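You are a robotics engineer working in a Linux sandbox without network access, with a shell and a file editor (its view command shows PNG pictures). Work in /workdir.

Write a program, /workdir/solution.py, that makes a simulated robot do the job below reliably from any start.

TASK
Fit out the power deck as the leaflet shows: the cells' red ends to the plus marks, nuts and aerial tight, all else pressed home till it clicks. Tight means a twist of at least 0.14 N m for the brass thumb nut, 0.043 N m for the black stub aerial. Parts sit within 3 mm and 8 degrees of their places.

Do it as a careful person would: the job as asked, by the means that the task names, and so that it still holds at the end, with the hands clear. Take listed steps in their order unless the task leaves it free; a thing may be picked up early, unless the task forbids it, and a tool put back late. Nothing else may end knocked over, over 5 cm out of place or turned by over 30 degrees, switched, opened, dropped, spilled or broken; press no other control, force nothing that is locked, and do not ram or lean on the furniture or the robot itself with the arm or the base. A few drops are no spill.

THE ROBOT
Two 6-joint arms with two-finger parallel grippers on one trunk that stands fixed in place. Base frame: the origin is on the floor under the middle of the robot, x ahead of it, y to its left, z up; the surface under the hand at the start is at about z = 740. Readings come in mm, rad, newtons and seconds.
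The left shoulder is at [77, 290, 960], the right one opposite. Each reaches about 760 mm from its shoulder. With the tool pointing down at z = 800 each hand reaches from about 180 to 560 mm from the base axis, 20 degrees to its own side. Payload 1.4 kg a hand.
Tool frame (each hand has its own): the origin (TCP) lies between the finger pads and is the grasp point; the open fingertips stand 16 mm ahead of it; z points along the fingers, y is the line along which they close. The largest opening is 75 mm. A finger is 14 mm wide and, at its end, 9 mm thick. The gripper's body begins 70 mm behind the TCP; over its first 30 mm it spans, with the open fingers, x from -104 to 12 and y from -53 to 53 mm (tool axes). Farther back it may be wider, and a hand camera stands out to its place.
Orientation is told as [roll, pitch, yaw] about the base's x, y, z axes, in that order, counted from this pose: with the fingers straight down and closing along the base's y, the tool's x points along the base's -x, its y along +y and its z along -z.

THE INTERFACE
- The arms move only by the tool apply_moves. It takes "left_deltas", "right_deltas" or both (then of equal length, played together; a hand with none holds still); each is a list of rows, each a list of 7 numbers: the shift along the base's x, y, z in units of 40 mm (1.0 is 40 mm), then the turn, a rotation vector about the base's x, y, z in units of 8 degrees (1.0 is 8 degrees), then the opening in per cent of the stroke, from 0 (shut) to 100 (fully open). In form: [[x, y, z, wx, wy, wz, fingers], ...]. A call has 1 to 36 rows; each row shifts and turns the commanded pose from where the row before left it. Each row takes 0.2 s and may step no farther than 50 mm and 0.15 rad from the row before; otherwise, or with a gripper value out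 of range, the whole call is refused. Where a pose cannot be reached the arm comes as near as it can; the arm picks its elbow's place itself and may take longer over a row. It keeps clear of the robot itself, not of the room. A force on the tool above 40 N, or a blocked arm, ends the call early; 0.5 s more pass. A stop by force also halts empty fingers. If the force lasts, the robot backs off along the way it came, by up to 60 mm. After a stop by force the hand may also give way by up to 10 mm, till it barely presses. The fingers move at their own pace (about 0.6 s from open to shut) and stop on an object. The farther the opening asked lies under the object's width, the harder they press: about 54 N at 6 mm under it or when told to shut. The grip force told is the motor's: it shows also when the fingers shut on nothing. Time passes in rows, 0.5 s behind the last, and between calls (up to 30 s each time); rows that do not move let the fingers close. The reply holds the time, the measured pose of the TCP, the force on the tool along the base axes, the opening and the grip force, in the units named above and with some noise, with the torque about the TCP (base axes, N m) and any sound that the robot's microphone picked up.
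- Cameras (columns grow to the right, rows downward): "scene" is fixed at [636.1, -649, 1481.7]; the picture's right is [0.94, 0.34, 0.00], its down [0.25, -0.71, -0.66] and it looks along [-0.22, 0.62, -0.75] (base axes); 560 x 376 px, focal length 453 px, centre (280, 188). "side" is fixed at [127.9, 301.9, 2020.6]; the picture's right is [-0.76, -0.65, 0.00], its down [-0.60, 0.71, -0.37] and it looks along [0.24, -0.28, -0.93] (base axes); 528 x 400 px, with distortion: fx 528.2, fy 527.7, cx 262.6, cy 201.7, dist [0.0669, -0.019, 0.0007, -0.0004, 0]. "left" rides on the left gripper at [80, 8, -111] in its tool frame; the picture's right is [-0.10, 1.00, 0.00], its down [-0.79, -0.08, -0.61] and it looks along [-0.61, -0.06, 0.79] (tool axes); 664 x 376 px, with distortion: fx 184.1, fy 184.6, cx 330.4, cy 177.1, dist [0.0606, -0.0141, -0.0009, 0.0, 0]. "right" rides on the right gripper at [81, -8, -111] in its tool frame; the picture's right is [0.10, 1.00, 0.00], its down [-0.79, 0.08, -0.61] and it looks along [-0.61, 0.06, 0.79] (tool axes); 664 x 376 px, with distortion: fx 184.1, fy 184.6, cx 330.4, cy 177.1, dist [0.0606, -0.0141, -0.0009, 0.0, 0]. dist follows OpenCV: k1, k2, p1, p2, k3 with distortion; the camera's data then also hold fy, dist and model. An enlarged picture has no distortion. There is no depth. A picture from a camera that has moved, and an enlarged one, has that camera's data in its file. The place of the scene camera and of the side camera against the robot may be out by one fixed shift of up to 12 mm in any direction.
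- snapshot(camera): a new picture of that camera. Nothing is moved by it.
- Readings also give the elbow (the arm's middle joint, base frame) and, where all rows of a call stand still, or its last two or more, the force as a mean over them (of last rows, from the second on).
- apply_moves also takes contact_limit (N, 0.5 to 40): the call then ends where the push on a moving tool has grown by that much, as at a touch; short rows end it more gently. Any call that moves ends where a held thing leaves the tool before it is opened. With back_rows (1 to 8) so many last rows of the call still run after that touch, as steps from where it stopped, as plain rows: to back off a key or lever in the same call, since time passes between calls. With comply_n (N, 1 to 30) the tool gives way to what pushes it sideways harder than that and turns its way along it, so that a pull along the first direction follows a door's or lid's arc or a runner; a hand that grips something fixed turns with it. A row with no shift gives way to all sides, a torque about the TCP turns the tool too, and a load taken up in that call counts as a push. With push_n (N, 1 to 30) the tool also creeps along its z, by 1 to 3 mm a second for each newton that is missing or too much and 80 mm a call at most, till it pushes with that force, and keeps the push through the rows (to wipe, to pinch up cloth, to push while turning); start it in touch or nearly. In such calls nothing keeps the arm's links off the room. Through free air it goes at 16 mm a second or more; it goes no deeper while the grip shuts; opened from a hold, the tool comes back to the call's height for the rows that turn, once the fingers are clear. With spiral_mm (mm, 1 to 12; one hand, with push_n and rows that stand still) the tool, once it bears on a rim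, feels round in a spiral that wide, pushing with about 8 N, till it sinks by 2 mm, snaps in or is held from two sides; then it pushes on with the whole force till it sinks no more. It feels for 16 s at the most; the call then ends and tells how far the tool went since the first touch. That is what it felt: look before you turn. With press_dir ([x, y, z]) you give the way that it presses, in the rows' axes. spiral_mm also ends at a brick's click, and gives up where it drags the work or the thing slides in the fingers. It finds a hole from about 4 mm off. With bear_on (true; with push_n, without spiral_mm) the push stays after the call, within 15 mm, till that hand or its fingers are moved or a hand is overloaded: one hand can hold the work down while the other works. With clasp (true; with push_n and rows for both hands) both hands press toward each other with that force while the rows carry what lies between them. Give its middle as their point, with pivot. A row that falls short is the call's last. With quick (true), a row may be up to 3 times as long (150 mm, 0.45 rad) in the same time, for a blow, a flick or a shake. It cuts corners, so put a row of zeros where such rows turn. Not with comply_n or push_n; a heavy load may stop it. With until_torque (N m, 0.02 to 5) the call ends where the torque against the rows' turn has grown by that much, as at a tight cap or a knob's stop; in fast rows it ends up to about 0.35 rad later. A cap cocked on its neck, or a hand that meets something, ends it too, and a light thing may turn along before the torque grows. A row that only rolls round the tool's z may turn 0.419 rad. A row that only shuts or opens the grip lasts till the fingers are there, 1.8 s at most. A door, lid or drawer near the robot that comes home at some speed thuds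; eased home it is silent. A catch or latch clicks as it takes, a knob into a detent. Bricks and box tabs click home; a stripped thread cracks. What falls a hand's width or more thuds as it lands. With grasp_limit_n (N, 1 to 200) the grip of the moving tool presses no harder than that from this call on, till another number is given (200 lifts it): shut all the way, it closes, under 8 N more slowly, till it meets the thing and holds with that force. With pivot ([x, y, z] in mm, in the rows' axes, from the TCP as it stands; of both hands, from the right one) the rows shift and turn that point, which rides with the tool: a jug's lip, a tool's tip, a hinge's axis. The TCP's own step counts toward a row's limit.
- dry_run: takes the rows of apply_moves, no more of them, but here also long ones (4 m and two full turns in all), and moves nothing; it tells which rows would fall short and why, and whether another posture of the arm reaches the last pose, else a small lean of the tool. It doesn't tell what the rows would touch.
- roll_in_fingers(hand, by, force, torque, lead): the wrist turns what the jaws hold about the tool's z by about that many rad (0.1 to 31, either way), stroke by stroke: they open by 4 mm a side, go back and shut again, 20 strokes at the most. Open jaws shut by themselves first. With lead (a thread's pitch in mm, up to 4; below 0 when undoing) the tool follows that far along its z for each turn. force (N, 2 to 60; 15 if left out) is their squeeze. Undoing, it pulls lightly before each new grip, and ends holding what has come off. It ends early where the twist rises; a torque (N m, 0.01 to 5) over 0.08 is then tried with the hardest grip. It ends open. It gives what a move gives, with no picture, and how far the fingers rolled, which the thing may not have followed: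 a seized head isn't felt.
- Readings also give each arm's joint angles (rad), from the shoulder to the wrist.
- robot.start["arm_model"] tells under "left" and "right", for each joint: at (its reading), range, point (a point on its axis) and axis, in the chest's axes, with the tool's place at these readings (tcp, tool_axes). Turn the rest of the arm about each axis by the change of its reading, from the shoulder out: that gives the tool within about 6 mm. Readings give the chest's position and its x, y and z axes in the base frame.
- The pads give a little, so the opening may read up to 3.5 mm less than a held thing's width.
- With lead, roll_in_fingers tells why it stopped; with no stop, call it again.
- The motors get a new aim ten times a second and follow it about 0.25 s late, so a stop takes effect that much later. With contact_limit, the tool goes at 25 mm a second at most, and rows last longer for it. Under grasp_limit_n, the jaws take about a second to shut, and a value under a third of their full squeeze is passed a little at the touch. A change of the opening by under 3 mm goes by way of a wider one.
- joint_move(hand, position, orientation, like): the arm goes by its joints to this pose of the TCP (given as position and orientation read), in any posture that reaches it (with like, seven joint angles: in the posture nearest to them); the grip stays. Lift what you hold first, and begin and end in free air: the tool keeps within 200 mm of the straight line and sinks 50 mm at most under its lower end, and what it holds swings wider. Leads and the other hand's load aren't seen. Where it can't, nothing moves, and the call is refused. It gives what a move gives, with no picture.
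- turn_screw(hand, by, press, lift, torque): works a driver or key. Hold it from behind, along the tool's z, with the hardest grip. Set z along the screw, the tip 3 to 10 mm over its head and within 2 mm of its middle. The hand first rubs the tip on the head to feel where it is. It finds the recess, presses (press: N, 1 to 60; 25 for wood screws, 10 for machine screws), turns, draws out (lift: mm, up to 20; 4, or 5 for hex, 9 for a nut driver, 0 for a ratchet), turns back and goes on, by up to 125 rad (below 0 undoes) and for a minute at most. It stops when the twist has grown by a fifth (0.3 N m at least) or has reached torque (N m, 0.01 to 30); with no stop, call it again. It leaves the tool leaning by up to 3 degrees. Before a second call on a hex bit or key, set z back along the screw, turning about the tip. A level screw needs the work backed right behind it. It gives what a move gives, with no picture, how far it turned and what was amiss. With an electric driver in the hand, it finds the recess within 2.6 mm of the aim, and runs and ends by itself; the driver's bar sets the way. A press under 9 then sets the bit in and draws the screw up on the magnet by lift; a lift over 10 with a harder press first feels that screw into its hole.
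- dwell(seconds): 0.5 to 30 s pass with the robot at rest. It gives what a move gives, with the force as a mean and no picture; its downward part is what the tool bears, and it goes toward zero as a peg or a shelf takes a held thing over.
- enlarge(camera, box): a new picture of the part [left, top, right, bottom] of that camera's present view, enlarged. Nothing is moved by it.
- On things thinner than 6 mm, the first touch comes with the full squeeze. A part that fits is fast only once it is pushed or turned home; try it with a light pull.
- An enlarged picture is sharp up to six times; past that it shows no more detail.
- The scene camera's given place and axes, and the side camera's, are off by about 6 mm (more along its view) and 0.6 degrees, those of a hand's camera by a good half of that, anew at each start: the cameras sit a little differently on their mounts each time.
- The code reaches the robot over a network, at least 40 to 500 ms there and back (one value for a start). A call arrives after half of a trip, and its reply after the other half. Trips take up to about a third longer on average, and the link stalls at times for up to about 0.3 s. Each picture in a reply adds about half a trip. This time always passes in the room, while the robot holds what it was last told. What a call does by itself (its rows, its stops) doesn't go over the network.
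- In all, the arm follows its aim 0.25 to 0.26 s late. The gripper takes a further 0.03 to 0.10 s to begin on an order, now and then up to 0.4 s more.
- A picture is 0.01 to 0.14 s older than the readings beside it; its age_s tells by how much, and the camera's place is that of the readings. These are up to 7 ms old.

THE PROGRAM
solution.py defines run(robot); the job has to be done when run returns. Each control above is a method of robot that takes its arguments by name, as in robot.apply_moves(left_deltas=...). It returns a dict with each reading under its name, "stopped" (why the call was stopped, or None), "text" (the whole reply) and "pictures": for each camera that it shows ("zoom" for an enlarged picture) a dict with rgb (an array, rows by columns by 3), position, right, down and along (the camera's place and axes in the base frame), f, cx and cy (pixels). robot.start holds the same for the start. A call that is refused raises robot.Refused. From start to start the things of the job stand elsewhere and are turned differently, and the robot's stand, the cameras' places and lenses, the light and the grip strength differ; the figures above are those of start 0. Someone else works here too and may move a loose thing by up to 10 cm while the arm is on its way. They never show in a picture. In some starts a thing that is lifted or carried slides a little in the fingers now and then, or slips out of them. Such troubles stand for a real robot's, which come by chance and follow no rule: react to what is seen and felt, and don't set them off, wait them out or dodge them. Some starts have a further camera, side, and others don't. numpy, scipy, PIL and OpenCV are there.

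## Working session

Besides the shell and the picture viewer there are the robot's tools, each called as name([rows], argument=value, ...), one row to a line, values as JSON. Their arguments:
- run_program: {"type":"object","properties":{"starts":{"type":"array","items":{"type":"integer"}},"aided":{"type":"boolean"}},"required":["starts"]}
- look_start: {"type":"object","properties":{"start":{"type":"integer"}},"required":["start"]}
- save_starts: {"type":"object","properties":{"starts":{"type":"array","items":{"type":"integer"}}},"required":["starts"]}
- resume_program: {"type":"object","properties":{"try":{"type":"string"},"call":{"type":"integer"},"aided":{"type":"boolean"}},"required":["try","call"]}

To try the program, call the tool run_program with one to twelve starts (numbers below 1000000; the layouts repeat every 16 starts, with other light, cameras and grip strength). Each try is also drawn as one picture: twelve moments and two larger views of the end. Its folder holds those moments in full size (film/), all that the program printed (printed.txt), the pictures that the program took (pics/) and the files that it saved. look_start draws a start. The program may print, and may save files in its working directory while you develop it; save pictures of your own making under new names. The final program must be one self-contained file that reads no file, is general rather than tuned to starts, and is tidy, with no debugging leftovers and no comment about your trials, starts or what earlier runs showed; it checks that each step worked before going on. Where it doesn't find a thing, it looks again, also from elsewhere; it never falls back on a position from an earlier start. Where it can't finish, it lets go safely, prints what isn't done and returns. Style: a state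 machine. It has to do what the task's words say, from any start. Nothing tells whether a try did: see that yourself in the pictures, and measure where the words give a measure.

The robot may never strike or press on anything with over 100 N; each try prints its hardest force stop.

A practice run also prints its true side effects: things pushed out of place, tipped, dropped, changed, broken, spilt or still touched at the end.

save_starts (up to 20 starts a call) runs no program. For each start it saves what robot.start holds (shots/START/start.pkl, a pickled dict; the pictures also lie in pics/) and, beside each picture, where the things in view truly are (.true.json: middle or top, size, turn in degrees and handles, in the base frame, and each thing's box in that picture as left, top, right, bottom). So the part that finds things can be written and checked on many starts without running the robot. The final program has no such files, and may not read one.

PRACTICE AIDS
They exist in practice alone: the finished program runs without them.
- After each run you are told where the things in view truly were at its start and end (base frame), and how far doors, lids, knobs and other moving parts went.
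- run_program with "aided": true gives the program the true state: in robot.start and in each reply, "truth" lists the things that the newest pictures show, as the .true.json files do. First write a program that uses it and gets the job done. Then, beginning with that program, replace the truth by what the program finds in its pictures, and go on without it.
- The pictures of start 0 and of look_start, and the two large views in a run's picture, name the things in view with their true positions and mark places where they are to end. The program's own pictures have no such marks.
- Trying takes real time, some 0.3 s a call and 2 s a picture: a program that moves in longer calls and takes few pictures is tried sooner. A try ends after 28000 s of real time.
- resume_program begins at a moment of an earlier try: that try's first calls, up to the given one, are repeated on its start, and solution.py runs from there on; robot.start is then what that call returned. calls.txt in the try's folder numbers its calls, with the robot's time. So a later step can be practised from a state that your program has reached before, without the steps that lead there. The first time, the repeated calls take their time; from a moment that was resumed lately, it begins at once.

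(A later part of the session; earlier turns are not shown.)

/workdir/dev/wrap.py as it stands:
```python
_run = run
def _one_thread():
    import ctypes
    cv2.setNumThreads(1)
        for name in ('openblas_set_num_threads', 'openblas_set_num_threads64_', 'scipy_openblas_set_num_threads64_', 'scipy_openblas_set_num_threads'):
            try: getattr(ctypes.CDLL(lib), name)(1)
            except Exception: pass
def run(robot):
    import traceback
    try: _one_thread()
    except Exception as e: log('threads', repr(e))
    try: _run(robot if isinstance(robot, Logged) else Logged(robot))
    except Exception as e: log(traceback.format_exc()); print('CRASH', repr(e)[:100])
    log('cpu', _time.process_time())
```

```bash
cd /workdir; cat src/e_kit.py; cat src/g_find.py; cat dev/t3.py dev/var.py dev/wrap.py dev/mk.sh
```

```text
# ---------------------------------------------------------------------------
# The kit. Each part's frame has its origin under its middle and lies parallel
# to the deck's once the part is seated. The deck's origin is on its plate,
# with x toward the arming socket and y toward the board's side.
# ---------------------------------------------------------------------------

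DECK_Z = TABLE_Z + 9


def deck_solids():
    faint = dict(rounding=0.4, trust=0.45)
    solids = [box(0, 0, 220, 100, -5, 0, CREAM, 0.4), box(0, 0, 256, 110, -9, -5, SLATE, **faint)]
    for s in (1, -1):
        solids += [box(0, s * 52.8, 24, 5.2, -5, 3.2, SLATE, **faint), box(s * 112.8, 0, 5.2, 16, -5, 3.2, SLATE, **faint),
                   spot(s * 122, 0, 7, -4.3, STEEL, 0.3), patch(-23, s * 17, 9, 9, 0.05, RED),
                   box(-88, s * 39.7, 15.4, 15.4, 0, 23.3, CREAM, **faint), box(-66, s * 17, 56, 10, 0, 4.3, CREAM, **faint),
                   cylinder(-88, s * 39.7, 3.8, 21.3, 29.1, BRASS, 1.2, sides=12, crease=0)]
        for t in (1, -1):
            solids += [box(t * 103.8, s * 52.8, 14.5, 5.2, -5, 3.2, SLATE, **faint),
                       box(t * 112.8, s * 45.8, 5.2, 19.2, -5, 3.2, SLATE, **faint),
                       box(-66 + t * 35.05, s * 17, 3.3, 18, 0, 19.8, CREAM, **faint)]
            solids += [box(-66 + t * 24, s * 17 + u * 10.9, 5.8, 2.9, 0, 16, CREAM, **faint) for u in (1, -1)]
    solids += [cylinder(x, y, 8, 0, 8, CREAM, sides=16, **faint) for x, y in ((-6, 41), (46, 41), (98, 41), (46, 0))]
    for x in (-6, 98):
        solids += [cylinder(x, 0, 10, 0, 8, CREAM, sides=16, **faint), cylinder(x, 0, 4.8, 8, 16.5, STEEL, sides=12, **faint)]
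    solids += [cylinder(x, -33, 3.8, -1, 5.7, BRASS, 1.0, sides=12, crease=0) for x in (20, 40)]
    return solids + socket(74, -33, 19.35, 12.35, 0, 7, YELLOW, 2.3, 1.0)


def board_solids():
    solids = [box(0, 0, 119.9, 57.9, 0, 1.7, GREEN), cylinder(52, 18, 7.7, 1.7, 10.5, SLATE, 0.4, sides=16)]
    solids += [spot(x, -19, 6, 1.7, SLATE) for x in (-52, 52)]
    for x, y, width, depth in ((-44, 14, 15.7, 21.7), (-14, 14, 15.7, 21.7), (26, 14, 27.3, 17.3), (22, -17, 17.3, 15.3)):
        solids += socket(x, y, width, depth, 1.7, 8.75, BLACK, 2.3, 1.15)
    for x, colour in ((-26, RED), (-4, BLUE)):
        solids += socket(x, -16, 7.8, 20.8, 1.7, 8.7, colour, 2.8, 1.5)
    return solids


def nut_solids():
    return [cylinder(0, 0, 22.2, 9.3, 17.7, BRASS, 0.4, sides=32), cylinder(0, 0, 10.8, 0, 9.8, BRASS, 0.4),
            spot(0, 0, 5.8, 17.7, BLACK, 0.7)]


def cell_solids():
    lying = pose([0, 0, 9], rot_y(90 * DEG))
    return [s.placed(lying) for s in (cylinder(0, 0, 18, -32.4, 30.6, TEAL, 0.4, sides=32),
                                      cylinder(0, 0, 18.1, 19.4, 30.5, RED, sides=32, crease=1),
                                      cylinder(0, 0, 6, 29.6, 32.4, STEEL, sides=12, trust=0.3))]


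def clamp_solids():
    return [box(0, 0, 16, 94, 0, 10.6, ORANGE, 0.7)]


def charger_solids():
    return [box(0, 0, 22, 12, 0, 7.4, BLACK), box(0, 0, 31.8, 21.9, 7.4, 8.8, GREEN),
            box(9.45, 0, 14.7, 13.9, 8.8, 16.1, STEEL, 0.6), box(-8, 0, 10, 10, 8.8, 15.5, SLATE, 1.5)]


def driver_solids():
    return [box(0, 0, 10, 16, 0, 7.4, BLACK), box(0, 0, 16, 21.9, 7.4, 8.8, PURPLE),
            box(0, 0, 13.9, 13.9, 8.8, 9.6, STEEL, trust=0.4),
            *[box(i * 3.2, 0, 1.1, 13.9, 9.3, 19.9, STEEL, trust=0.6) for i in range(-2, 3)]]


def relay_solids():
    return [box(0, 0, 12, 10, 0, 7.5, BLACK), box(0, 0, 17.8, 15.8, 7.2, 25, BLACK, 0.9)]


def fuse_solids(colour):
    return [box(0, 0, 5.4, 18.9, 7.5, 19.9, colour, 0.6), *[box(0, y, 0.8, 5, 0, 7.8, STEEL) for y in (-4.75, 4.75)]]


def receiver_solids():
    return [box(0, 0, 35.65, 21.8, 0, 14.95, GREY, 1.6), cylinder(8.9, 0, 5.75, 14, 19.9, BRASS, 0.7, sides=16),
            patch(-7.9, 0, 15.85, 13.85, 15, WHITE)]


def link_solids():
    around, rings = np.arange(8) * math.pi / 4, []
    for a, z in [(0, 20.2), *[(a, 27.1) for a in np.linspace(0, math.pi, 7)], (math.pi, 20.2)]:
        radius = 4.6 + 1.8 * np.cos(around)
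        rings.append(np.c_[radius * math.cos(a), 1.8 * np.sin(around), z + radius * math.sin(a)])
    return [box(0, 0, 14.15, 7.1, 0, 7.6, YELLOW), box(0, 0, 19.1, 12, 7.3, 21, YELLOW, 1.0),
            *[Solid(a, b, RED, smooth=True, trust=0.4, crease=0) for a, b in zip(rings, rings[1:])]]


def aerial_solids():
    return [cylinder(0, 0, 14.4, 0, 8.5, BRASS, 0.3, crease=0.6), cylinder(0, 0, 13.8, 8.5, 22.8, BLACK, crease=0),
            cylinder(0, 0, 13.8, 22.8, 31.3, BLACK, top=5.3, crease=0),
            cylinder(0, 0, 5.6, 30.3, 62.6, BLACK, 0.6, top=4.65, sides=12, crease=0)]


def stand_solids():
    return [box(0, 0, 124, 63.5, 0, 8, GREY), *[patch(x, 0, 2, 15, 8, BLACK) for x in (20, 48)],
            *[box(x, y, 6, 3, 8, 12, GREY, trust=0.4) for x in (-50, -6) for y in (-27.8, -8.1, 8.1, 27.8)]]


def rest_solids():
    return [box(x, 0, 8, 64, 0, 10, WOOD) for x in (-36, 36)] + [box(0, 0, 64, 12, 0, 10, WOOD)]


def finger_solids(gap, sections, rounding=0.0):
    """Both fingers in the tool's frame, from sections (z, front x, back x, inner y, outer y)."""
    solids = []
    for s in (1, -1):
        rings = [[(x, s * (gap / 2 + y), z) for x, y in ((back, inner), (front, inner), (front, outer), (back, outer))]
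                 for z, front, back, inner, outer in sections]
        solids += [Solid(a, b, SLATE, rounding, crease=0) for a, b in zip(rings, rings[1:])]
    return solids


def fingertips(gap):
    """The ends of the fingers, exactly as they show."""
    shape = Shape(finger_solids(gap, [(15.1, 6.1, -4.45, 0.8, 2.27), (-4, 6.15, -22.3, 1.0, 5.63)], 0.85), 0.35)
    shape.trust *= shape.points[:, 2] > -2.5
    return shape


@functools.lru_cache(None)
def hand_in_view(gap):
    """What of the gripper is in its own camera's way."""
    sections = (16, 7, -5.3, 0, 3.1), (-13, 7.2, -31, 0.2, 8), (-48, 8.3, -61.2, 2, 21), (-64, 9, -102, 2, 23)
    return Shape(finger_solids(gap, sections) + [box(-46, 0, 116, 110, -105, -64, SLATE), box(-44, 0, 70, 80, -210, -100, SLATE)], 50)


@functools.lru_cache(None)
def gripper(gap):
    """The room taken by the fingers, the gripper's body, the wrist and the camera on its rod."""
    steps = (16, 4.5, 7, -7, 9), (4.5, -13, 7.5, -31, 9.5), (-13, -30, 8.5, -46, 15), (-30, -48, 10, -62, 22), (-48, -62, 12, -104, 26)
    fingers = [box((front + back) / 2, s * (gap + thick) / 2, front - back, thick, start, end, SLATE)
               for end, start, front, back, thick in steps for s in (1, -1)]
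    camera = box(0, 0, 28, 46, -28, 1, SLATE).placed(pose([80, 0, -111], rot_y(-37.5 * DEG)))
    return Shape(fingers + [box(-46, 0, 122, 114, -105, -62, SLATE), box(-44, 0, 76, 86, -210, -100, SLATE),
                            box(35, 0, 100, 34, -150, -124, SLATE), camera], 50)


class Kind:
    """A kind of thing: its shape, how it lies about, where the fingers can pinch it and how it goes in.

    `fold` is how often a turn about z brings it back to itself (0: always). A pinch is the axis along which the
    fingers close, and the middle and size of the box that they close on. Above `floor` a seated part is free to grip.
    It meets its guides `entry` mm above its seat and is surely in them below `caught`. It is pressed home at `button`.
    """

    def __init__(self, name, solids, fold, pinches=(), floor=0.0, entry=7.0, caught=None, button=None, thread=None,
                 lying=None, raised=0.0):
        self.name, self.shape, self.fold, self.thread = name, Shape(solids, 0.8), fold, thread
        self.floor, self.entry, self.caught = floor, entry, caught or entry - 2.7
        self.pinches = [(axis, np.array(middle, float), np.array(size, float)) for axis, middle, size in pinches]
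        low, high = self.shape.corners.min(0), self.shape.corners.max(0)
        self.middle, self.radius, self.top = (low + high) / 2, norm(high - low) / 2, high[2]
        self.button = button or (0, 0, self.top)
        self.bounds = box(*self.middle[:2], *(high - low)[:2], low[2], high[2], GREY)
        self.symmetries = [pose(turn=rot_z(k * 2 * math.pi / (fold or 24))) for k in range(fold or 24)]
        self.usual = self.posture(np.eye(3) if lying is None else lying, raised)
        self.at_rest = self.posture(np.eye(3)) if raised else self.usual

    @property
    def clicks(self):
        return self is not BOARD and not self.thread

    def lowest(self, where):
        return min(apply(where, solid.rings)[..., 2].min() - solid.rounding for solid in self.shape.solids)

    def posture(self, turn, raised=0.0):
        rest = pose(-turn @ self.middle, turn)
        rest[2, 3] += raised - self.lowest(rest)
        fold = self.fold if abs(turn[2, 2]) > 0.99 else 1
        count = math.ceil(max(24, 1.25 * self.radius) / fold) if fold else 1
        return Posture(self.shape, rest, np.arange(count) * 2 * math.pi / count / (fold or 1))

    def postures(self):
        """The ways in which the part can come to rest on the table, the proper one first."""
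        points = [solid.rings.reshape(-1, 3) for solid in self.shape.solids]
        centre = np.average([p.mean(0) for p in points], axis=0, weights=[spatial.ConvexHull(p).volume for p in points])
        faces = spatial.ConvexHull(self.shape.corners - centre).equations
        faces = faces[np.argsort(-faces[:, 3])]
        stable = ((faces[:, :3] * -faces[:, 3:]) @ faces[:, :3].T + faces[:, 3] < 1e-3).all(1) & (faces[:, 3] > 2.2 * faces[0, 3])
        found = [self.at_rest]
        for up in -faces[stable & (self is not CELL), :3]:
            up = up if self.fold else np.array([norm(up[:2]), 0, up[2]])
            if all(other.rest[2, :3] @ turn[:3, :3] @ up < math.cos(12 * DEG) for other in found for turn in self.symmetries):
                found.append(self.posture(rot_y(-math.acos(np.clip(up[2], -1, 1))) @ rot_z(-math.atan2(up[1], up[0]))))
        return found


class Thread:
    """How a part is screwed down: the width that the fingers close on, their squeeze in newtons as the threads meet
    and for the last turn, and the twist in N m that is asked for."""

    def __init__(self, width, starting_grip, final_grip, tight):
        self.width, self.starting_grip, self.final_grip, self.tight = width, starting_grip, final_grip, tight


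class Seat:
    """Where a part belongs: on the deck itself, or on the part in another seat. `beside` is a free spot as high."""

    def __init__(self, kind, place, on=None, beside=(0, 0, 0)):
        self.kind, self.pose, self.on, self.beside = kind, pose(place), on, beside


X, Y = 0, 1
DECK = Kind('deck', deck_solids(), 1)
STAND = Kind('stand', stand_solids(), 1)
STAND_BASE = Shape(stand_solids()[:1])
REST = Kind('board rest', rest_solids(), 2)
BOARD = Kind('board', board_solids(), 1, [(Y, (22, -1, 5.2), (17, 47.3, 7)), (X, (-29, 14, 5.2), (45.7, 21, 7))], 1.7, 8.5, 2.5,
             button=(-4, -16, 8.7), raised=10)
NUT = Kind('thumb nut', nut_solids(), 0, [(Y, (0, 0, 13.5), (5, 22.2, 8.4))], 10.3, 6.8, 5.5, thread=Thread(22.2, 12, 200, 0.14))
CELL = Kind('cell', cell_solids(), 1, [(Y, (0, 0, 9), (16, 18, 9))], 2, 15.5)
CLAMP = Kind('clamp', clamp_solids(), 2, [(X, (0, 0, 5.3), (16, 16, 10))], 0.5, 5.8)
CHARGER = Kind('charger', charger_solids(), 1, [(Y, (7, 0, 12.4), (10, 13.9, 7)), (X, (1.9, 0, 12.2), (29.8, 9, 6.4))], 8.8)
DRIVER = Kind('driver', driver_solids(), 2, [(axis, (0, 0, 14.6), (13.9, 13.9, 10.5)) for axis in (X, Y)], 8.8)
RELAY = Kind('relay', relay_solids(), 2, [(axis, (0, 0, 16), (17.8, 15.8, 17)) for axis in (X, Y)], 8)
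FUSES = RED_FUSE, BLUE_FUSE = [
    Kind(name, fuse_solids(colour), 2, [(Y, (0, 0, 13.7), (5.4, 18.9, 12.4))], 4, lying=rot_y(90 * DEG))
    for name, colour in (('red fuse', RED), ('blue fuse', BLUE))]
RECEIVER = Kind('receiver', receiver_solids(), 1, [(Y, (0, 0, 8.5), (16, 21.8, 11)), (X, (0, 0, 8.5), (35.7, 16, 11))], 3, 5.7,
                button=(-9, 0, 15))
LINK = Kind('arming link', link_solids(), 2, [(axis, (0, 0, 14), (19.1, 12, 12)) for axis in (Y, X)], 7.5)
AERIAL = Kind('aerial', aerial_solids(), 0, [(Y, (0, 0, 15), (4, 13.8, 14))], 8.5, 5, 3.8, thread=Thread(13.8, 8, 38, 0.043))

# The leaflet, step by step
BOARD_SEAT, RECEIVER_SEAT = Seat(BOARD, (46, 19, 8)), Seat(RECEIVER, (30, -33, 0))
LEAFLET = [[BOARD_SEAT],
           [Seat(NUT, (-6, 0, 9.7), beside=(12.5, 0, 0)), Seat(NUT, (98, 0, 9.7), beside=(-12.5, 0, 0))],
           [Seat(CELL, (-66, 17, 4.3)), Seat(CELL, (-66, -17, 4.3))],
           [Seat(CLAMP, (-88, 0, 23.3))],
           [Seat(CHARGER, (26, 14, 1.7), BOARD_SEAT), *[Seat(DRIVER, (x, 14, 1.7), BOARD_SEAT) for x in (-44, -14)]],
           [Seat(BLUE_FUSE, (-4, -16, 1.7), BOARD_SEAT), Seat(RED_FUSE, (-26, -16, 1.7), BOARD_SEAT),
            Seat(RELAY, (22, -17, 1.7), BOARD_SEAT)],
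           [RECEIVER_SEAT],
           [Seat(LINK, (74, -33, 0)), Seat(AERIAL, (9, 0, 15.1), RECEIVER_SEAT, beside=(-17, 0, 0))]]
SEATS = [seat for step in LEAFLET for seat in step]
KINDS = list(dict.fromkeys(seat.kind for seat in SEATS))

# Upright faces of the jig that a fuse's blades can be pushed against: x points out of each
WALLS = [pose(place, rot_z(facing * DEG)) for z in (-3, -1.2) for s in (1, -1) for place, facing in (
    *[((x, s * 55.4, z), s * 90) for x in (-106, 0, 106)], *[((s * 115.4, y, z), 90 - s * 90) for y in (-45.8, 45.8)])]


# ---------------------------------------------------------------------------
# Finding things
# ---------------------------------------------------------------------------

SURE = 0.55
ON_TABLE = np.linalg.inv(spread(np.eye(4), [4, 4, 3], [2.5, 2.5, 8]))


class Thing:
    """Something on the bench: its pose, the covariance of that, and how well it matched when last seen."""

    def __init__(self, kind, where, covariance=ON_TABLE, quality=1.0):
        self.kind, self.pose, self.covariance, self.quality = kind, where, covariance, quality
        self.examined = False

    @property
    def middle(self):
        return apply(self.pose, self.kind.middle)

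    def near(self, other, margin=0.0):
        return norm(other.middle - self.middle) < other.kind.radius + self.kind.radius + margin

    def settled(self):
        """The thing set level, if it is all but level in one of its postures."""
        up = self.pose[2, :3]
        rest = max((posture.rest[2, :3] for posture in self.kind.postures), key=lambda other: other @ up)
        if rest @ up < math.cos(6 * DEG) and self.kind is not CELL:
            return self
        turn = rot(np.cross(rest, up))
        turn = self.pose[:3, :3] @ (turn @ rot(np.cross(rest, turn.T @ up)))
        return Thing(self.kind, pose(self.middle - turn @ self.kind.middle, turn), self.covariance, self.quality)

    def flipped(self):
        """The thing turned end for end where it lies."""
        return Thing(self.kind, turned_about(self.middle, rot_z(math.pi)) @ self.pose, self.covariance, self.quality)

    def blocker(self, camera, margin=0.5):
        return self.kind.shape, inv(camera) @ self.pose, margin


class Load(Thing):
    """A part between the fingers, with its pose in the tool's frame; `gauged` once a touch has shown its depth."""

    def __init__(self, kind, where, width):
        super().__init__(kind, where)
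        self.width, self.gauged = width, False

    @property
    def tilt(self):
        """The angle between the fingers and the way in which the part goes in."""
        return math.acos(np.clip(-self.pose[2, 2], -1, 1))

    def update(self, seen, camera):
        """Take in a sighting. A gauged part keeps its depth, unless it has slid."""
        sight, change = unit(seen[:3, 3] - camera[:3, 3]), seen[:3, 3] - self.pose[:3, 3]
        self.gauged = self.gauged and norm(np.cross(sight, change)) < 1.5
        self.pose = shifted(seen, -sight * (change @ sight) * self.gauged)


class Match:
    """A thing fitted to a view near where it was thought to be; with `search`, anywhere that its covariance allows."""

    def __init__(self, view, thing, blockers=(), search=False):
        shape, picture, axes = thing.kind.shape, view.picture, np.kron(np.eye(2), view.camera[:3, :3])
        blockers = view.blockers + list(blockers)
        guess, covariance = inv(view.camera) @ thing.pose, axes.T @ thing.covariance @ axes
        information = np.linalg.inv(covariance)
        self.fit = fit = (locate(picture, shape, guess, covariance, blockers) if search else
                          Fit(picture, shape, guess, guess, information, blockers, (8, 5, 3), 300))
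        self.thing = Thing(thing.kind, view.camera @ fit.pose, thing.covariance, 0.0)
        self.agreement = self.likeness = 0.0
        if fit.count < 30:
            return
        self.thing.covariance = axes @ np.linalg.inv(np.linalg.inv(fit.doubt(0.4, 0.5)) + information) @ axes.T
        surface, solids = shape.surface_from(inv(fit.pose)[:3, 3], 150)
        pixels, shown = picture.pixels(apply(fit.pose, surface)), view.at(view.free, apply(self.thing.pose, surface))
        colours = view.cues.likeness(shape.colours[solids], picture.sample(pixels[None])[0])
        self.agreement = fit.score ** 1.5 * min(1, 0.2 + colours[shown].sum() / max(shown.sum(), 1))
        self.inside, self.around = view.masks(shape, fit.pose)
        if len(self.around):
            solid = min(1.0, 1.35 - view.table.flat[self.inside].mean())
            self.likeness = self.agreement * picture.contains(pixels, 14).mean() * shown.mean() ** 0.5 * solid
            rim = picture.soft.reshape(-1, 3)[self.around]
            unlike = view.cues.likeness(np.unique(shape.colours)[:, None], rim).max(0) < 0.5
            self.stands_out = 0.7 * unlike * (self.likeness > 0.8)

    def rate(self, explained):
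        """The quality of the match: a thing also has to end where its shape does."""
        if self.likeness:
            ends = np.maximum(explained.flat[self.around], self.stands_out).mean()
            self.thing.quality = self.likeness * min(1.0, ends + 0.05) ** 2
        return self.thing.quality


class View:
    """A picture of the bench from a known place, with masks of what is free to see and of the bare table."""

    def __init__(self, picture, camera, deck, blockers, hidden):
        self.picture, self.camera, self.blockers, self.free = picture, camera, blockers, ~hidden
        self.cues = Cues(picture, 2, 16, hidden)
        red, green, blue = np.moveaxis(cv2.medianBlur(picture.rgb.clip(0, 255).astype(np.uint8), 7).astype(np.float32), 2, 0)
        light = red + green + blue + 1
        warmth, plain = (red - blue) / light, np.abs(green / light - 0.33) < 0.04
        table_or_mat = plain & (((warmth > 0.08) & (warmth < 0.28)) | ((warmth < -0.13) & (warmth > -0.28)))
        light /= np.median(light[table_or_mat]) if table_or_mat.mean() > 0.02 else 350
        pixels = np.mgrid[:picture.size[1], :picture.size[0]][::-1].transpose(1, 2, 0)
        in_front = apply(inv(deck), ground(picture, camera, pixels))[..., 1] < 220
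        bare = (table_or_mat & (light > 0.45)) | (plain & (np.abs(warmth) < 0.13) & (light > 1.05) & in_front)
        _, labels, sizes, _ = cv2.connectedComponentsWithStats(bare.astype(np.uint8), connectivity=4)
        self.bare = bare & (sizes[labels, cv2.CC_STAT_AREA] > 2500)
        self.table, self.explained = self.bare & table_or_mat, self.bare | hidden

    def at(self, mask, points, border=0):
        """A mask's values where these points show; false outside the picture."""
        pixels = np.round(self.picture.pixels(apply(inv(self.camera), points))).astype(int)
        x, y = np.moveaxis(np.clip(pixels, 0, self.picture.size - 1), -1, 0)
        return self.picture.contains(pixels, border) & mask[y, x]

    def masks(self, shape, where):
        """The pixels of a shape and those of a narrow band round it, as flat indices."""
        inside = self.picture.covered([(shape, where, 0)]).astype(np.uint8)
        inner, outer = (cv2.dilate(inside, np.ones((2 * round(mm * self.picture.f / where[2, 3]) + 1,) * 2)) for mm in (2, 5))
        return np.flatnonzero(inside), np.flatnonzero(outer > inner)

    def explain(self, thing):
        self.explained |= self.picture.covered([thing.blocker(self.camera, 2.5)])

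    def candidates(self, postures):
        """Rough matches of (kind, posture) pairs wherever the picture shows something not yet explained."""
        picture, found = self.picture, []
        step = self.cues.shrink * (2 * self.cues.reach + 1)
        busy = cv2.blur((~self.explained).astype(np.float32), (step + 10, step + 10))
        for pixel in np.mgrid[step // 2:picture.size[0]:step, step // 3:picture.size[1]:step].reshape(2, -1).T:
            if busy[pixel[1], pixel[0]] < 0.01 or norm(ground(picture, self.camera, pixel) - self.camera[:3, 3]) > 800:
                continue
            for kind, posture in postures:
                score, where = posture.match(self.cues, self.camera, pixel)
                if score > 0.13:
                    found.append(Thing(kind, where, ON_TABLE, score))
        kept = []
        for thing in sorted(found, key=lambda thing: -thing.quality):
            rivals = [other for other in kept if norm(other.middle - thing.middle) < 0.8 * other.kind.radius]
            if not any(other.kind is thing.kind or other.quality > 3.5 * thing.quality for other in rivals):
                _, around = self.masks(thing.kind.shape, inv(self.camera) @ thing.pose)
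                if len(around) and self.explained.flat[around].mean() > (0.1 if thing.quality > 0.35 else 0.45):
                    kept.append(thing)
        return kept

    def find(self, postures):
        """The things that the picture shows, each pixel going to the best match."""
        matches, found = [Match(self, thing) for thing in self.candidates(postures)], []
        taken = np.zeros(self.free.size, bool)
        while matches:
            best = max(matches, key=lambda match: match.rate(self.explained))
            if best.thing.quality < 0.3:
                break
            found.append(best.thing)
            if best.thing.quality > 0.5:
                self.explain(best.thing)
            taken[best.inside] |= best.thing.kind is not STAND
            matches = [m for m in matches if m is not best and m.likeness and taken[m.inside].mean() < 0.4]
        return found
# experiment: subsets and variants by start number, skip a part on failure, time limit
import re as _re
def setup(self, robot):
    global START, T0, ONLY, SKIPPED, LIMIT, TRIES
    START=int(_re.findall(r'start(\d+)',_os.getcwd())[-1]) if 'start' in _os.getcwd() else int(_re.findall(r'(\d+)',_os.getcwd())[-1])
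    T0=_time.time(); SKIPPED=[]; ONLY=KINDS; LIMIT=3300; TRIES=6
    variant(START); log('variant',START,_os.getcwd(),[k.name for k in ONLY],PIVOT_GRIP,AERIAL.thread.starting_grip)
Job.setup=setup
Job.empty_seats=property(lambda j:[s for s in SEATS if (not j.bench or s not in j.bench.fitted) and s.kind in ONLY and s not in SKIPPED and _time.time()-T0<LIMIT])
def give_up(self,why):
    log('GIVE UP',why); print('skip:',why)
    if self.part is None or len(SKIPPED)>4: return None
    for h in self.hands:
        if h.held: h.held=None; h.grip(h.gap+8); h.shift([0,0,30])
    SKIPPED.append(self.part.seats[0]); self.part=self.move=None; self.troubles=0
    return self.choose
Job.give_up=give_up
def _limited(f,test):
    def g(self):
        if test(self.part) or _time.time()-T0>LIMIT+200: return self.give_up('many tries')
        return f(self)
    g.__name__=f.__name__; return g
Job.plan=_limited(Job.plan,lambda p:p.tries>TRIES); Job.replan=_limited(Job.replan,lambda p:p.tries>TRIES+1); Job.search=_limited(Job.search,lambda p:p.searches>1)
_calibrate=Job.calibrate
def calibrate(self):
    state=_calibrate(self)
    if self.sought: self.sought={k:n for k,n in self.sought.items() if k in ONLY}
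    return state
Job.calibrate=calibrate
def variant(n):
    global LIMIT, TRIES
    LIMIT=6000; TRIES=7
_run = run
def _one_thread():
    import ctypes
    cv2.setNumThreads(1)
        for name in ('openblas_set_num_threads', 'openblas_set_num_threads64_', 'scipy_openblas_set_num_threads64_', 'scipy_openblas_set_num_threads'):
            try: getattr(ctypes.CDLL(lib), name)(1)
            except Exception: pass
def run(robot):
    import traceback
    try: _one_thread()
    except Exception as e: log('threads', repr(e))
    try: _run(robot if isinstance(robot, Logged) else Logged(robot))
    except Exception as e: log(traceback.format_exc()); print('CRASH', repr(e)[:100])
    log('cpu', _time.process_time())
#!/bin/bash
# mk.sh [dev files...] : build solution.py from src (+ dev wrappers)
cd /workdir; cat src/[a-z]_*.py > solution.py; if [ $# -gt 0 ]; then cat dev/log.py "$@" >> solution.py; fi; python3 -m py_compile solution.py && wc -l solution.py
```

```bash
cd /workdir; cat dev/show.sh dev/tr.py dev/c.py dev/st.py dev/log.py dev/sheet.py; ls runs | tail -14; ls runs/021_start112 | head -20
```

```text
#!/bin/bash
# show.sh run from to [grep -v pattern]
awk -v a=$2 -v b=$3 '$1>=a && $1<=b' /workdir/runs/$1/dbg.txt | grep -v "route.*\[0\]" | grep -Ev "${4:-zzzz}" | sed -E 's/ +/ /g; s/stopped in row ([0-9]+) \((left|right) hand\): the force on the tool changed.*/STOP \1/' | cut -c1-${W:-200}
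import sys; sys.path.insert(0,'/workdir/dev')
from data import *
cs=calls(sys.argv[1]); last={}
for n,name,kw,r,dt in cs[int(sys.argv[2]):int(sys.argv[3])+1]:
    if name!='enlarge' and n: continue
    tr=r.get('truth') or []; tr=tr['things'] if isinstance(tr,dict) else tr
    s=' ; '.join('%s %s y%.0f t%s z%s'%(t['name'].split()[-1][:5],[round(x) for x in t['centre']],t['yaw'],t.get('tilt'),[round(x) for x in t['foot_top_z']]) for t in tr if any(w in t['name'] for w in sys.argv[4:]))
    if s!=last and s: print(n,s.replace(', ',' ')); last=s
import sys; sys.path.insert(0,'/workdir/dev')
from data import *
np.set_printoptions(precision=2,suppress=True,linewidth=200)
cs=calls(sys.argv[1])
for n,name,kw,r,dt in cs[int(sys.argv[2]):int(sys.argv[3])+1]:
    if name=='enlarge': print(n,'pic'); continue
    side='left' if 'left_deltas' in kw else 'right'; rows=np.array(kw[side+'_deltas'])
    print(n,side[0],len(rows),'d',rows[:,:3].sum(0)*40,'open %.0f'%(rows[-1,6]*.75),{k:v for k,v in kw.items() if 'deltas' not in k and k!='press_dir'},'->',r[side+'_position'],'F',r[side+'_contact_force'],'gap',r[side+'_finger_gap'],r[side+'_grip_force'],(r['stopped'] or '')[:70],r.get('heard',''))
import sys,glob,pickle; sys.path.insert(0,'/workdir/dev')
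from data import *
for f in sorted(glob.glob('/workdir/src/[a-z]_*.py')): exec(compile(open(f).read(),f,'exec'))
exec(open('/workdir/dev/log.py').read()); exec(open('/workdir/dev/x_run.py').read())
def log(*a):
    if VERBOSE and not (isinstance(a[0],str) and a[0]=='sight'): print(*a)
VERBOSE=True
def states(run):
    out=[]
    with open(f'/workdir/runs/{run}/states.pkl','rb') as f:
        while True:
            try: out.append(pickle.load(f))
            except EOFError: break
    return out
def job_at(run,call,name=None):
    s=[s for s in states(run) if s[0]<=call and name in (None,s[1])][-1]; print('state',s[:3])
    return _load(None,s[3])[0]
def picture_at(run,n,balance=1.0,P={}):
    if run not in P: P[run]=pictures(run)
    m=dict(P[run][n]['meta']); m['rgb']=rgb(P[run][n]); return Picture(m,balance)
def overlay(p,items,name='/workdir/pics/m.png',scale=1.5):
    im=cv2.resize(p.rgb.clip(0,255).astype(np.uint8),None,fx=scale,fy=scale,interpolation=cv2.INTER_CUBIC)
    for k,(shape,where) in enumerate(items):
        o=Outline(p,shape,where)
        if len(o):
            for x,y in (o.project(where)[1]+.5)*scale: cv2.circle(im,(int(x),int(y)),0,[(255,0,255),(0,255,0),(255,255,0)][k%3],1)
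    if name: cv2.imwrite(name,im[:,:,::-1])
    return im


# ---- development only ----
import pickle as _pickle, time as _time
np.set_printoptions(precision=2, suppress=True, linewidth=200)
_LOG = None; _R = [None]
def log(*a):
    global _LOG
    if _LOG is None: _LOG = open('dbg.txt', 'w', buffering=1)
    if a and isinstance(a[0], str) and a[0] == 'sight':
        _, h, fit, guess = a; d = difference(guess, fit.pose)
        if fit.count: d = motion_at(fit.pose[:3, :3] @ fit.outline.points.mean(0)) @ d
        a = ('sight', h.side, 'score %.2f' % fit.score, fit.count, d[:3], d[3:] / DEG)
    print(_R[0].n - 1 if _R[0] else '', *[round(x, 2) if isinstance(x, float) else x for x in a], file=_LOG)
def keep(tag, **things):
    with open('keep.pkl', 'ab') as f: _pickle.dump((_R[0].n - 1, tag, things), f)
class Logged:
    def __init__(self, robot):
        self._r = robot; self.Refused = robot.Refused; self.start = robot.start; self.log = []; self.n = 0
        self.f = open('log.pkl', 'wb'); _R[0] = self
        self._put('start', {}, robot.start, 0)
    def _put(self, name, kw, r, dt):
        r2 = dict(r); r2['pictures'] = {c: {k: v for k, v in p.items() if k != 'rgb'} for c, p in r.get('pictures', {}).items()}
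        _pickle.dump((self.n, name, kw, r2, dt), self.f); self.f.flush(); self.n += 1
    def __getattr__(self, name):
        def call(**kw):
            t = _time.time()
            r = getattr(self._r, name)(**kw)
            self._put(name, kw, r, _time.time() - t)
            return r
        return call
import sys
sys.path.insert(0,'/workdir/dev')
from data import *
run,cols,cw,ch,sc=sys.argv[1],int(sys.argv[2]),int(sys.argv[3]),int(sys.argv[4]),float(sys.argv[5])
P=pictures(run); ns=[]
for a in sys.argv[6:]:
    if '-' in a: x,y=a.split('-'); ns+=[n for n in range(int(x),int(y)+1) if n in P]
    else: ns.append(int(a))
ims=[]
for n in ns:
    im=rgb(P[n]); y,x=max(0,(im.shape[0]-ch)//2),max(0,(im.shape[1]-cw)//2); ims.append(im[y:y+ch,x:x+cw])
sheet(ims,cols,labels=ns,scale=sc)
020_start97
020_start98
021_start112
021_start113
021_start114
021_start115
021_start116
021_start117
021_start118
021_start119
021_start121
021_start123
021_start124
021_start125
calls.txt
dbg.txt
film
film.png
log.pkl
pics
printed.txt
solution.py
states.pkl
```

```bash
cd /workdir; W=170 dev/show.sh 021_start112 495 625 'sight|route|push '
```

```text
497 said snap
497 at [-0. 0.65 -0.52] [ 0.74 -0.3 0.08] F [0.5 0.1 4.1] lag [-1.17 -0.56 -2.24]
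499 pressed True -0.41 [-1.7 0.7 6.8]
503 result driver 0.82 [ 0.01 -0.22 0.77] [-0.4 0.69 -0.01] True
503 == choose t 1024.0 cpu 246
505 observe right [ 75.3 103.5 1.67] [('relay', 0.6)]
507 observe right [ 75. 105. -9.] [('relay', 0.6), ('driver', 0.36)]
509 observe right [-28.3 17.57 26.32] [('driver', 0.8)]
509 == choose t 1039.9 cpu 254
511 observe right [75.82 98.28 1.49] [('relay', 0.71)]
513 observe right [ 75. 100. -9.] []
515 observe right [115. 80. -9.] [('relay', 0.59), ('relay', 0.52), ('thumb nut', 0.52), ('driver', 0.37)]
517 observe right [-26.32 -13.91 20.27] [('red fuse', 1.0), ('driver', 0.65)]
517 == choose t 1059.9 cpu 263
519 observe right [ 75.88 102.42 0.7 ] []
519 plan driver right tilt 7.5 cost 0.69 seat [-14. 14. 1.7] width 13.9 [-1.91 -0. 27.98] 0.3
521 close 0.0 1.0 [-1.18 8.17 0.05 -0.21 -0.03 -1.46] lowest 0.02
521 == choose t 1073.8 cpu 277
523 observe right [ 75.88 102.42 0.7 ] []
523 plan driver right tilt 7.5 cost 3.22 seat [-14. 14. 1.7] width 13.9 [-1.91 -0. 27.98] 0.3
525 close 0.0 0.8 [-5.71 14.55 -1.61 -1.24 0.53 6.92] lowest -1.73
525 == choose t 1097.7 cpu 288
527 observe right [ 75.88 102.42 0.7 ] []
527 plan driver left tilt 7.5 cost 3.59 seat None width 13.9 [-1.91 -0. 27.98] 0.3
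530 close 0.19 0.52 [1.77 8.16 9.3 0.29 1.7 1.52] lowest 9.45
530 == choose t 1129.7 cpu 298
533 observe right [ 75.88 102.42 0.7 ] []
533 plan driver right tilt 22.5 cost 4.86 seat [-14. 14. 1.7] width 13.9 [-7.09 -0. 26.99] 0.3
535 close 0.33 0.71 [-7.18 -0.27 4.35 1.87 -1.84 1.07] lowest 4.36
535 == choose t 1156.8 cpu 308
537 observe right [ 75.88 102.42 0.7 ] []
537 plan driver left tilt 15.0 cost 5.55 seat None width 13.9 [-3.78 -0. 28.1 ] 0.3
540 close 0.48 0.7 [-1.36 0.43 0.23 0.25 4.05 -0.74] lowest 0.52
548 pick miss [-0.14 -0.33 -0.17] touch False False gap 20.6 [-1.09 1.13 0.85]
550 == choose t 1205.4 cpu 319
553 observe right [ 75.34 101.46 1.51] []
553 plan driver right tilt 7.5 cost 6.46 seat [-14. 14. 1.7] width 13.9 [-1.91 -0. 27.98] 0.3
555 close 0.11 0.58 [ 7.05 -4. 13.48 1.54 1.54 -4.59] lowest 14.0
555 == choose t 1228.5 cpu 334
557 observe right [ 75.34 101.46 1.51] []
557 plan driver left tilt 7.5 cost 7.57 seat None width 13.9 [-1.91 -0. 27.98] 0.3
560 close 0.06 0.4 [ 3.6 3.4 17.06 0.63 0.48 -1.15] lowest 17.66
560 == choose t 1260.8 cpu 342
563 observe right [ 75.34 101.46 1.51] []
563 plan driver right tilt 33.75 cost 7.74 seat None width 13.9 [-11.11 -0. 25.64] 0.3
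565 close 0.36 0.76 [-1.45 -1.05 -2.66 -0.92 3.96 -1.85] lowest -2.0
573 pick miss [-0.21 0.89 0.16] touch False False gap 20.4 [-0.48 -0.12 0.12]
575 == choose t 1302.4 cpu 348
577 observe right [ 76.01 100.4 -0.6 ] []
577 GIVE UP many tries
577 == choose t 1306.4 cpu 350
579 observe right [134.74 -20.25 -6.07] [('arming link', 0.91)]
579 plan blue fuse left tilt 135.0 cost 22.42 seat None width 18.9 [15.69 0. 4.81] -1.5
583 close 0.71 0.94 [ 0.99 0.05 1.83 15.16 0.5 1.45] lowest -0.25
583 TROUBLE Trouble('a pose is out of reach')
584 == choose t 1335.8 cpu 359
588 observe right [134.47 -19.25 -4.28] [('arming link', 0.88), ('blue fuse', 0.87)]
588 plan blue fuse right tilt 67.5 cost 12.79 seat [ -4. -16. 1.7] width 18.9 [11.16 0. 21.74] -6
590 close 0.6 0.83 [-0.69 -0.17 2.9 -1.23 1.08 0.95] lowest 2.57
593 pick miss [ 0.43 0.53 -13.28] touch True True gap 24.4 [ 0.5 -1.2 0.9]
595 == choose t 1366.0 cpu 367
597 observe right [134.88 -21.66 -3.36] [('arming link', 0.91), ('blue fuse', 0.88), ('driver', 0.51), ('driver', 0.42)]
597 plan blue fuse left tilt 135.0 cost 23.73 seat None width 18.9 [15.69 0. 4.81] -1.5
601 close 0.64 0.89 [ 1.34 0.13 1.83 15.14 0.38 1.37] lowest -0.18
601 TROUBLE Trouble('a pose is out of reach')
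602 == choose t 1393.9 cpu 378
606 observe right [134.59 -19.28 -4.22] [('arming link', 0.9)]
606 plan blue fuse right tilt 82.5 cost 11.48 seat None width 18.9 [12.08 0.25 17.27] 0.3
608 close 0.75 0.89 [-1.45 -0.42 1.39 1.12 3.65 0.92] lowest -0.17
614 pick miss [ 0.66 0.59 -5.98] touch True True gap 25.7 [ 0. -0.5 1.9]
616 == choose t 1426.8 cpu 387
618 observe right [134.81 -20.77 -3.44] [('arming link', 0.9), ('driver', 0.4)]
618 plan blue fuse right tilt 97.5 cost 12.23 seat None width 18.9 [15.08 0. 15.71] 0.3
620 close 0.79 0.89 [ 0.82 0.66 -0.73 0.19 0.91 0.71] lowest -1.22
```

```bash
cd /workdir; export OPENBLAS_NUM_THREADS=1; python3 dev/tr.py 021_start112 0 625 driver fuse | cut -c1-330 | awk 'NR%3==1' | head -30; python3 dev/sheet.py 021_start112 2 664 376 0.9 505 515 519 540 579 590
```

```text
0 drive [478 -135 750] y5 t0 z[740 760] ; drive [474 -82 750] y122 t0 z[740 760] ; fuse [289 -14 743] y155 t90 z[740 746] ; fuse [360 -195 745] y90 t90 z[740 751]
503 drive [478 -135 750] y5 t0 z[740 760] ; drive [413 -61 769] y90 t0 z[759 779] ; fuse [289 -14 743] y155 t90 z[740 746] ; fuse [360 -195 745] y90 t90 z[740 751]
```

View /workdir/pics/m.png

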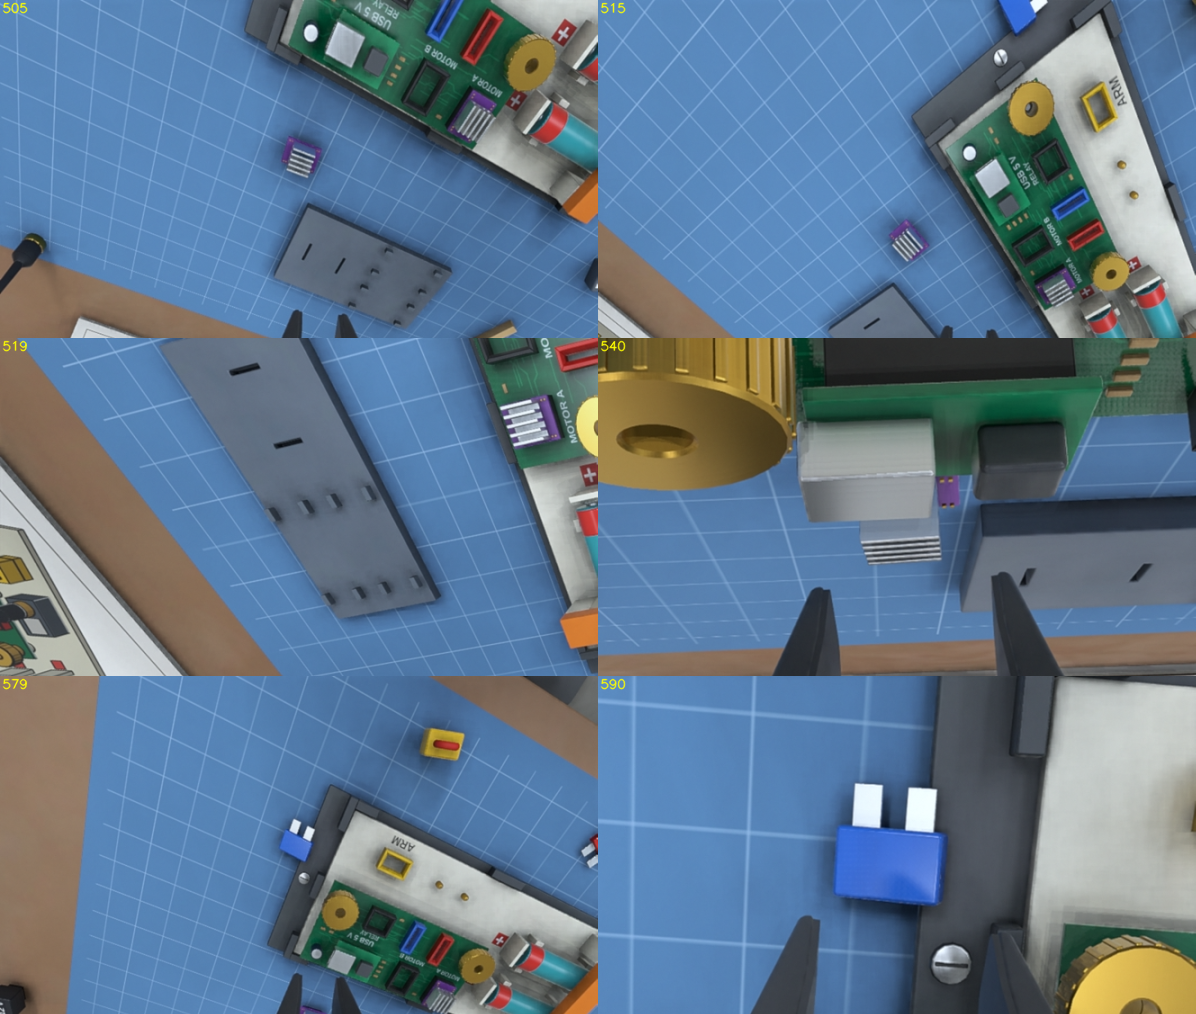

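```bash
cd /workdir; W=150 dev/show.sh 021_start112 455 545 'route|push ' | grep -E "sight|observe|held|close"
```

```text
462 sight right score 0.91 653 [-0.04 1.13 0.92] [ 0.11 0.34 -0.05]
462 held 0.73 0.95 [ 0.88 -0.17 -0.64 0.2 0.08 0.59] 12.7 False
465 sight right score 0.85 531 [-0.49 1.04 0.65] [0.01 0.18 0.02]
465 held 0.67 0.89 [ 0.1 -0.18 -0.12 -0.08 1.01 0.88] 12.7 False
476 sight right score 0.67 833 [-0.62 0.67 0.18] [-0.01 0.15 0.13]
478 sight right score 0.85 1110 [ 0.2 -0.21 1.09] [ 0.04 -0.15 -0.11]
478 observe right [22.15 94.24 1.5 ] [('receiver', 0.87), ('driver', 0.83), ('driver', 0.48)]
480 sight right score 0.93 109 [-0.35 0.92 0.45] [-0.01 0.01 -0.04]
480 close 0.7 0.88 [ 0.35 0.62 0.06 -0.23 0.21 -0.15] lowest 0.42
489 sight right score 0.86 719 [ 1.02 -0.24 0.61] [ 0.1 0.07 -0.34]
489 held 0.7 0.86 [-0.57 0.06 1.1 0.03 -0.91 0.2 ] 12.6 False
491 sight right score 0.84 769 [ 0.35 -0.13 0.6 ] [ 0.33 -0.01 -0.25]
491 held 0.69 0.84 [-0.08 -0.02 0.11 0.23 -0.24 0.01] 12.6 False
503 sight right score 0.74 1084 [0.28 0.31 0.87] [ 0.26 -0.03 -0.23]
505 sight right score 0.87 1109 [0.04 0.13 0.52] [ 0.08 -0.05 -0.19]
505 observe right [ 75.3 103.5 1.67] [('relay', 0.6)]
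507 sight right score 0.88 1126 [-0.31 0.03 0.4 ] [ 0.15 -0.08 -0.18]
507 observe right [ 75. 105. -9.] [('relay', 0.6), ('driver', 0.36)]
509 sight right score 0.85 1095 [-1.03 0.39 0.39] [ 0.09 -0.02 -0.05]
509 observe right [-28.3 17.57 26.32] [('driver', 0.8)]
511 sight right score 0.88 1118 [ 1.07 -0.28 -0.13] [ 0.14 0.02 -0.21]
511 observe right [75.82 98.28 1.49] [('relay', 0.71)]
513 sight right score 0.90 1155 [-0.71 0.69 -0. ] [-0.02 -0.03 -0.2 ]
513 observe right [ 75. 100. -9.] []
515 sight right score 0.86 1215 [-0.02 1. -0.25] [ 0.23 -0.07 -0.22]
515 observe right [115. 80. -9.] [('relay', 0.59), ('relay', 0.52), ('thumb nut', 0.52), ('driver', 0.37)]
517 sight right score 0.87 1086 [-0.51 0.11 -0.1 ] [ 0.07 -0.11 -0.02]
517 observe right [-26.32 -13.91 20.27] [('red fuse', 1.0), ('driver', 0.65)]
519 sight right score 0.93 1183 [-0.12 -0.33 0.54] [ 0.09 0.15 -0.12]
519 observe right [ 75.88 102.42 0.7 ] []
521 sight right score 0.61 503 [-0.51 0.59 2.08] [-0.09 0.1 0.05]
521 close 0.0 1.0 [-1.18 8.17 0.05 -0.21 -0.03 -1.46] lowest 0.02
523 sight right score 0.91 1179 [ 0.44 -0.53 0.26] [ 0.1 0.16 -0.09]
523 observe right [ 75.88 102.42 0.7 ] []
525 sight right score 0.56 470 [0.63 0.23 1.07] [0.03 0.06 0.01]
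525 close 0.0 0.8 [-5.71 14.55 -1.61 -1.24 0.53 6.92] lowest -1.73
527 sight right score 0.92 1173 [0.44 0.07 0.86] [ 0.04 0.23 -0.11]
527 observe right [ 75.88 102.42 0.7 ] []
530 sight left score 0.74 492 [0.2 0.37 0.82] [ 0.19 0.14 -0.05]
530 close 0.19 0.52 [1.77 8.16 9.3 0.29 1.7 1.52] lowest 9.45
533 sight right score 0.91 1191 [-0.97 0.11 -0.34] [ 0.07 0.07 -0.15]
533 observe right [ 75.88 102.42 0.7 ] []
535 sight right score 0.68 140 [-0.29 0.54 0.18] [ 0. -0.02 -0.05]
535 close 0.33 0.71 [-7.18 -0.27 4.35 1.87 -1.84 1.07] lowest 4.36
537 sight right score 0.92 1180 [ 0.32 -0.24 0.41] [ 0.05 0.15 -0.07]
537 observe right [ 75.88 102.42 0.7 ] []
540 sight left score 0.69 341 [0.2 0.47 0.47] [ 0.08 -0.01 -0.18]
540 close 0.48 0.7 [-1.36 0.43 0.23 0.25 4.05 -0.74] lowest 0.52
```

```bash
cd /workdir; python3 dev/c.py 021_start112 503 521; cat dev/data.py; ls runs/021_start112/pics | sed -n '1,5p;200,210p'
```

```text
503 pic
504 r 7 d [ 43.77 -73.66 140.47] open 12 {} -> [455.7, -133.0, 944.9] F [1.8, 0.3, 0.2] gap 11.6 0.1  
505 pic
506 r 2 d [  1.42   0.06 -10.46] open 12 {} -> [456.4, -134.4, 935.0] F [-1.9, -0.9, -1.2] gap 11.6 0.1  
507 pic
508 r 7 d [-88.23  96.72  35.94] open 12 {} -> [367.9, -36.1, 971.0] F [2.4, 1.3, 1.0] gap 11.6 0.0  
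509 pic
510 r 6 d [ 80.99 -96.01 -25.44] open 12 {} -> [451.4, -130.2, 944.7] F [-3.8, -1.9, -1.4] gap 11.6 0.0  
511 pic
512 r 13 d [-121.51  156.    -25.46] open 12 {} -> [329.3, 23.2, 919.5] F [1.4, 2.1, -0.3] gap 11.6 0.1  
513 pic
514 r 8 d [ 109.9  -149.08   -2.42] open 12 {} -> [437.8, -126.3, 917.3] F [4.3, 1.5, 1.2] gap 11.6 0.1  
515 pic
516 r 7 d [-101.83   86.18   47.33] open 12 {} -> [337.4, -40.3, 965.3] F [2.5, 1.0, 0.5] gap 11.6 0.1  
517 pic
518 r 9 d [ -6.09  64.   -34.52] open 12 {} -> [330.6, 24.4, 931.1] F [-2.0, -3.5, -0.6] gap 11.6 0.0  
519 pic
520 r 22 d [ 108.35 -160.33 -147.96] open 25 {} -> [438.4, -135.1, 781.8] F [0.1, 0.0, 0.8] gap 24.7 0.1  
521 pic
import pickle,glob,re,json,cv2,numpy as np
def calls(run):
    out=[]
    with open(f'/workdir/runs/{run}/log.pkl','rb') as f:
        while True:
            try: out.append(pickle.load(f))
            except EOFError: break
    return out
def pictures(run):
    """dict call number -> dict(file, cam, meta, state(latest readings), truth)"""
    cs=calls(run); files=sorted((f for f in glob.glob(f'/workdir/runs/{run}/pics/*.png')),key=lambda f:(int(re.search(r'/(\d+)_[a-z]+.png',f).group(1)),f))
    start=[f for f in files if '/000_' in f]; files=[f for f in files if '/000_' not in f]
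    n=sum(1 for c in cs[1:] if c[3]['pictures']); files=files[len(files)-n:] if len(files)>n else files
    out={}; state={}; i=0
    for n,name,kw,r,dt in cs:
        if 'left_position' in r: state=r
        if n>0 and r['pictures'] and i<len(files):
            (c,m),=r['pictures'].items()
            out[n]=dict(file=files[i],cam=kw.get('camera'),meta=m,state=state,truth=r.get('truth'),n=n,run=run); i+=1
    return out
def rgb(p): return cv2.imread(p['file'])[:,:,::-1].copy()
def sheet(ims,cols,out='/workdir/pics/m.png',labels=None,scale=1):
    if scale!=1: ims=[cv2.resize(i,None,fx=scale,fy=scale,interpolation=cv2.INTER_AREA if scale<1 else cv2.INTER_CUBIC) for i in ims]
    h=max(i.shape[0] for i in ims); w=max(i.shape[1] for i in ims)
    W=np.zeros((h*((len(ims)+cols-1)//cols),w*cols,3),np.uint8)
    for k,i in enumerate(ims):
        y,x=(k//cols)*h,(k%cols)*w; W[y:y+i.shape[0],x:x+i.shape[1]]=i
        if labels: cv2.putText(W,str(labels[k]),(x+2,y+12),0,0.42,(255,255,0),1,cv2.LINE_AA)
    cv2.imwrite(out,W[:,:,::-1])
def kept(run,tag=None):
    out=[]
    with open(f'/workdir/runs/{run}/keep.pkl','rb') as f:
        while True:
            try: out.append(pickle.load(f))
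            except EOFError: break
    return [(n,d) for n,t,d in out if tag in (None,t)]
000_left.json
000_left.png
000_right.json
000_right.png
000_scene.json
538_zoom.png
540_zoom.json
540_zoom.png
553_zoom.json
553_zoom.png
555_zoom.json
555_zoom.png
557_zoom.json
557_zoom.png
559_zoom.json
559_zoom.png
```

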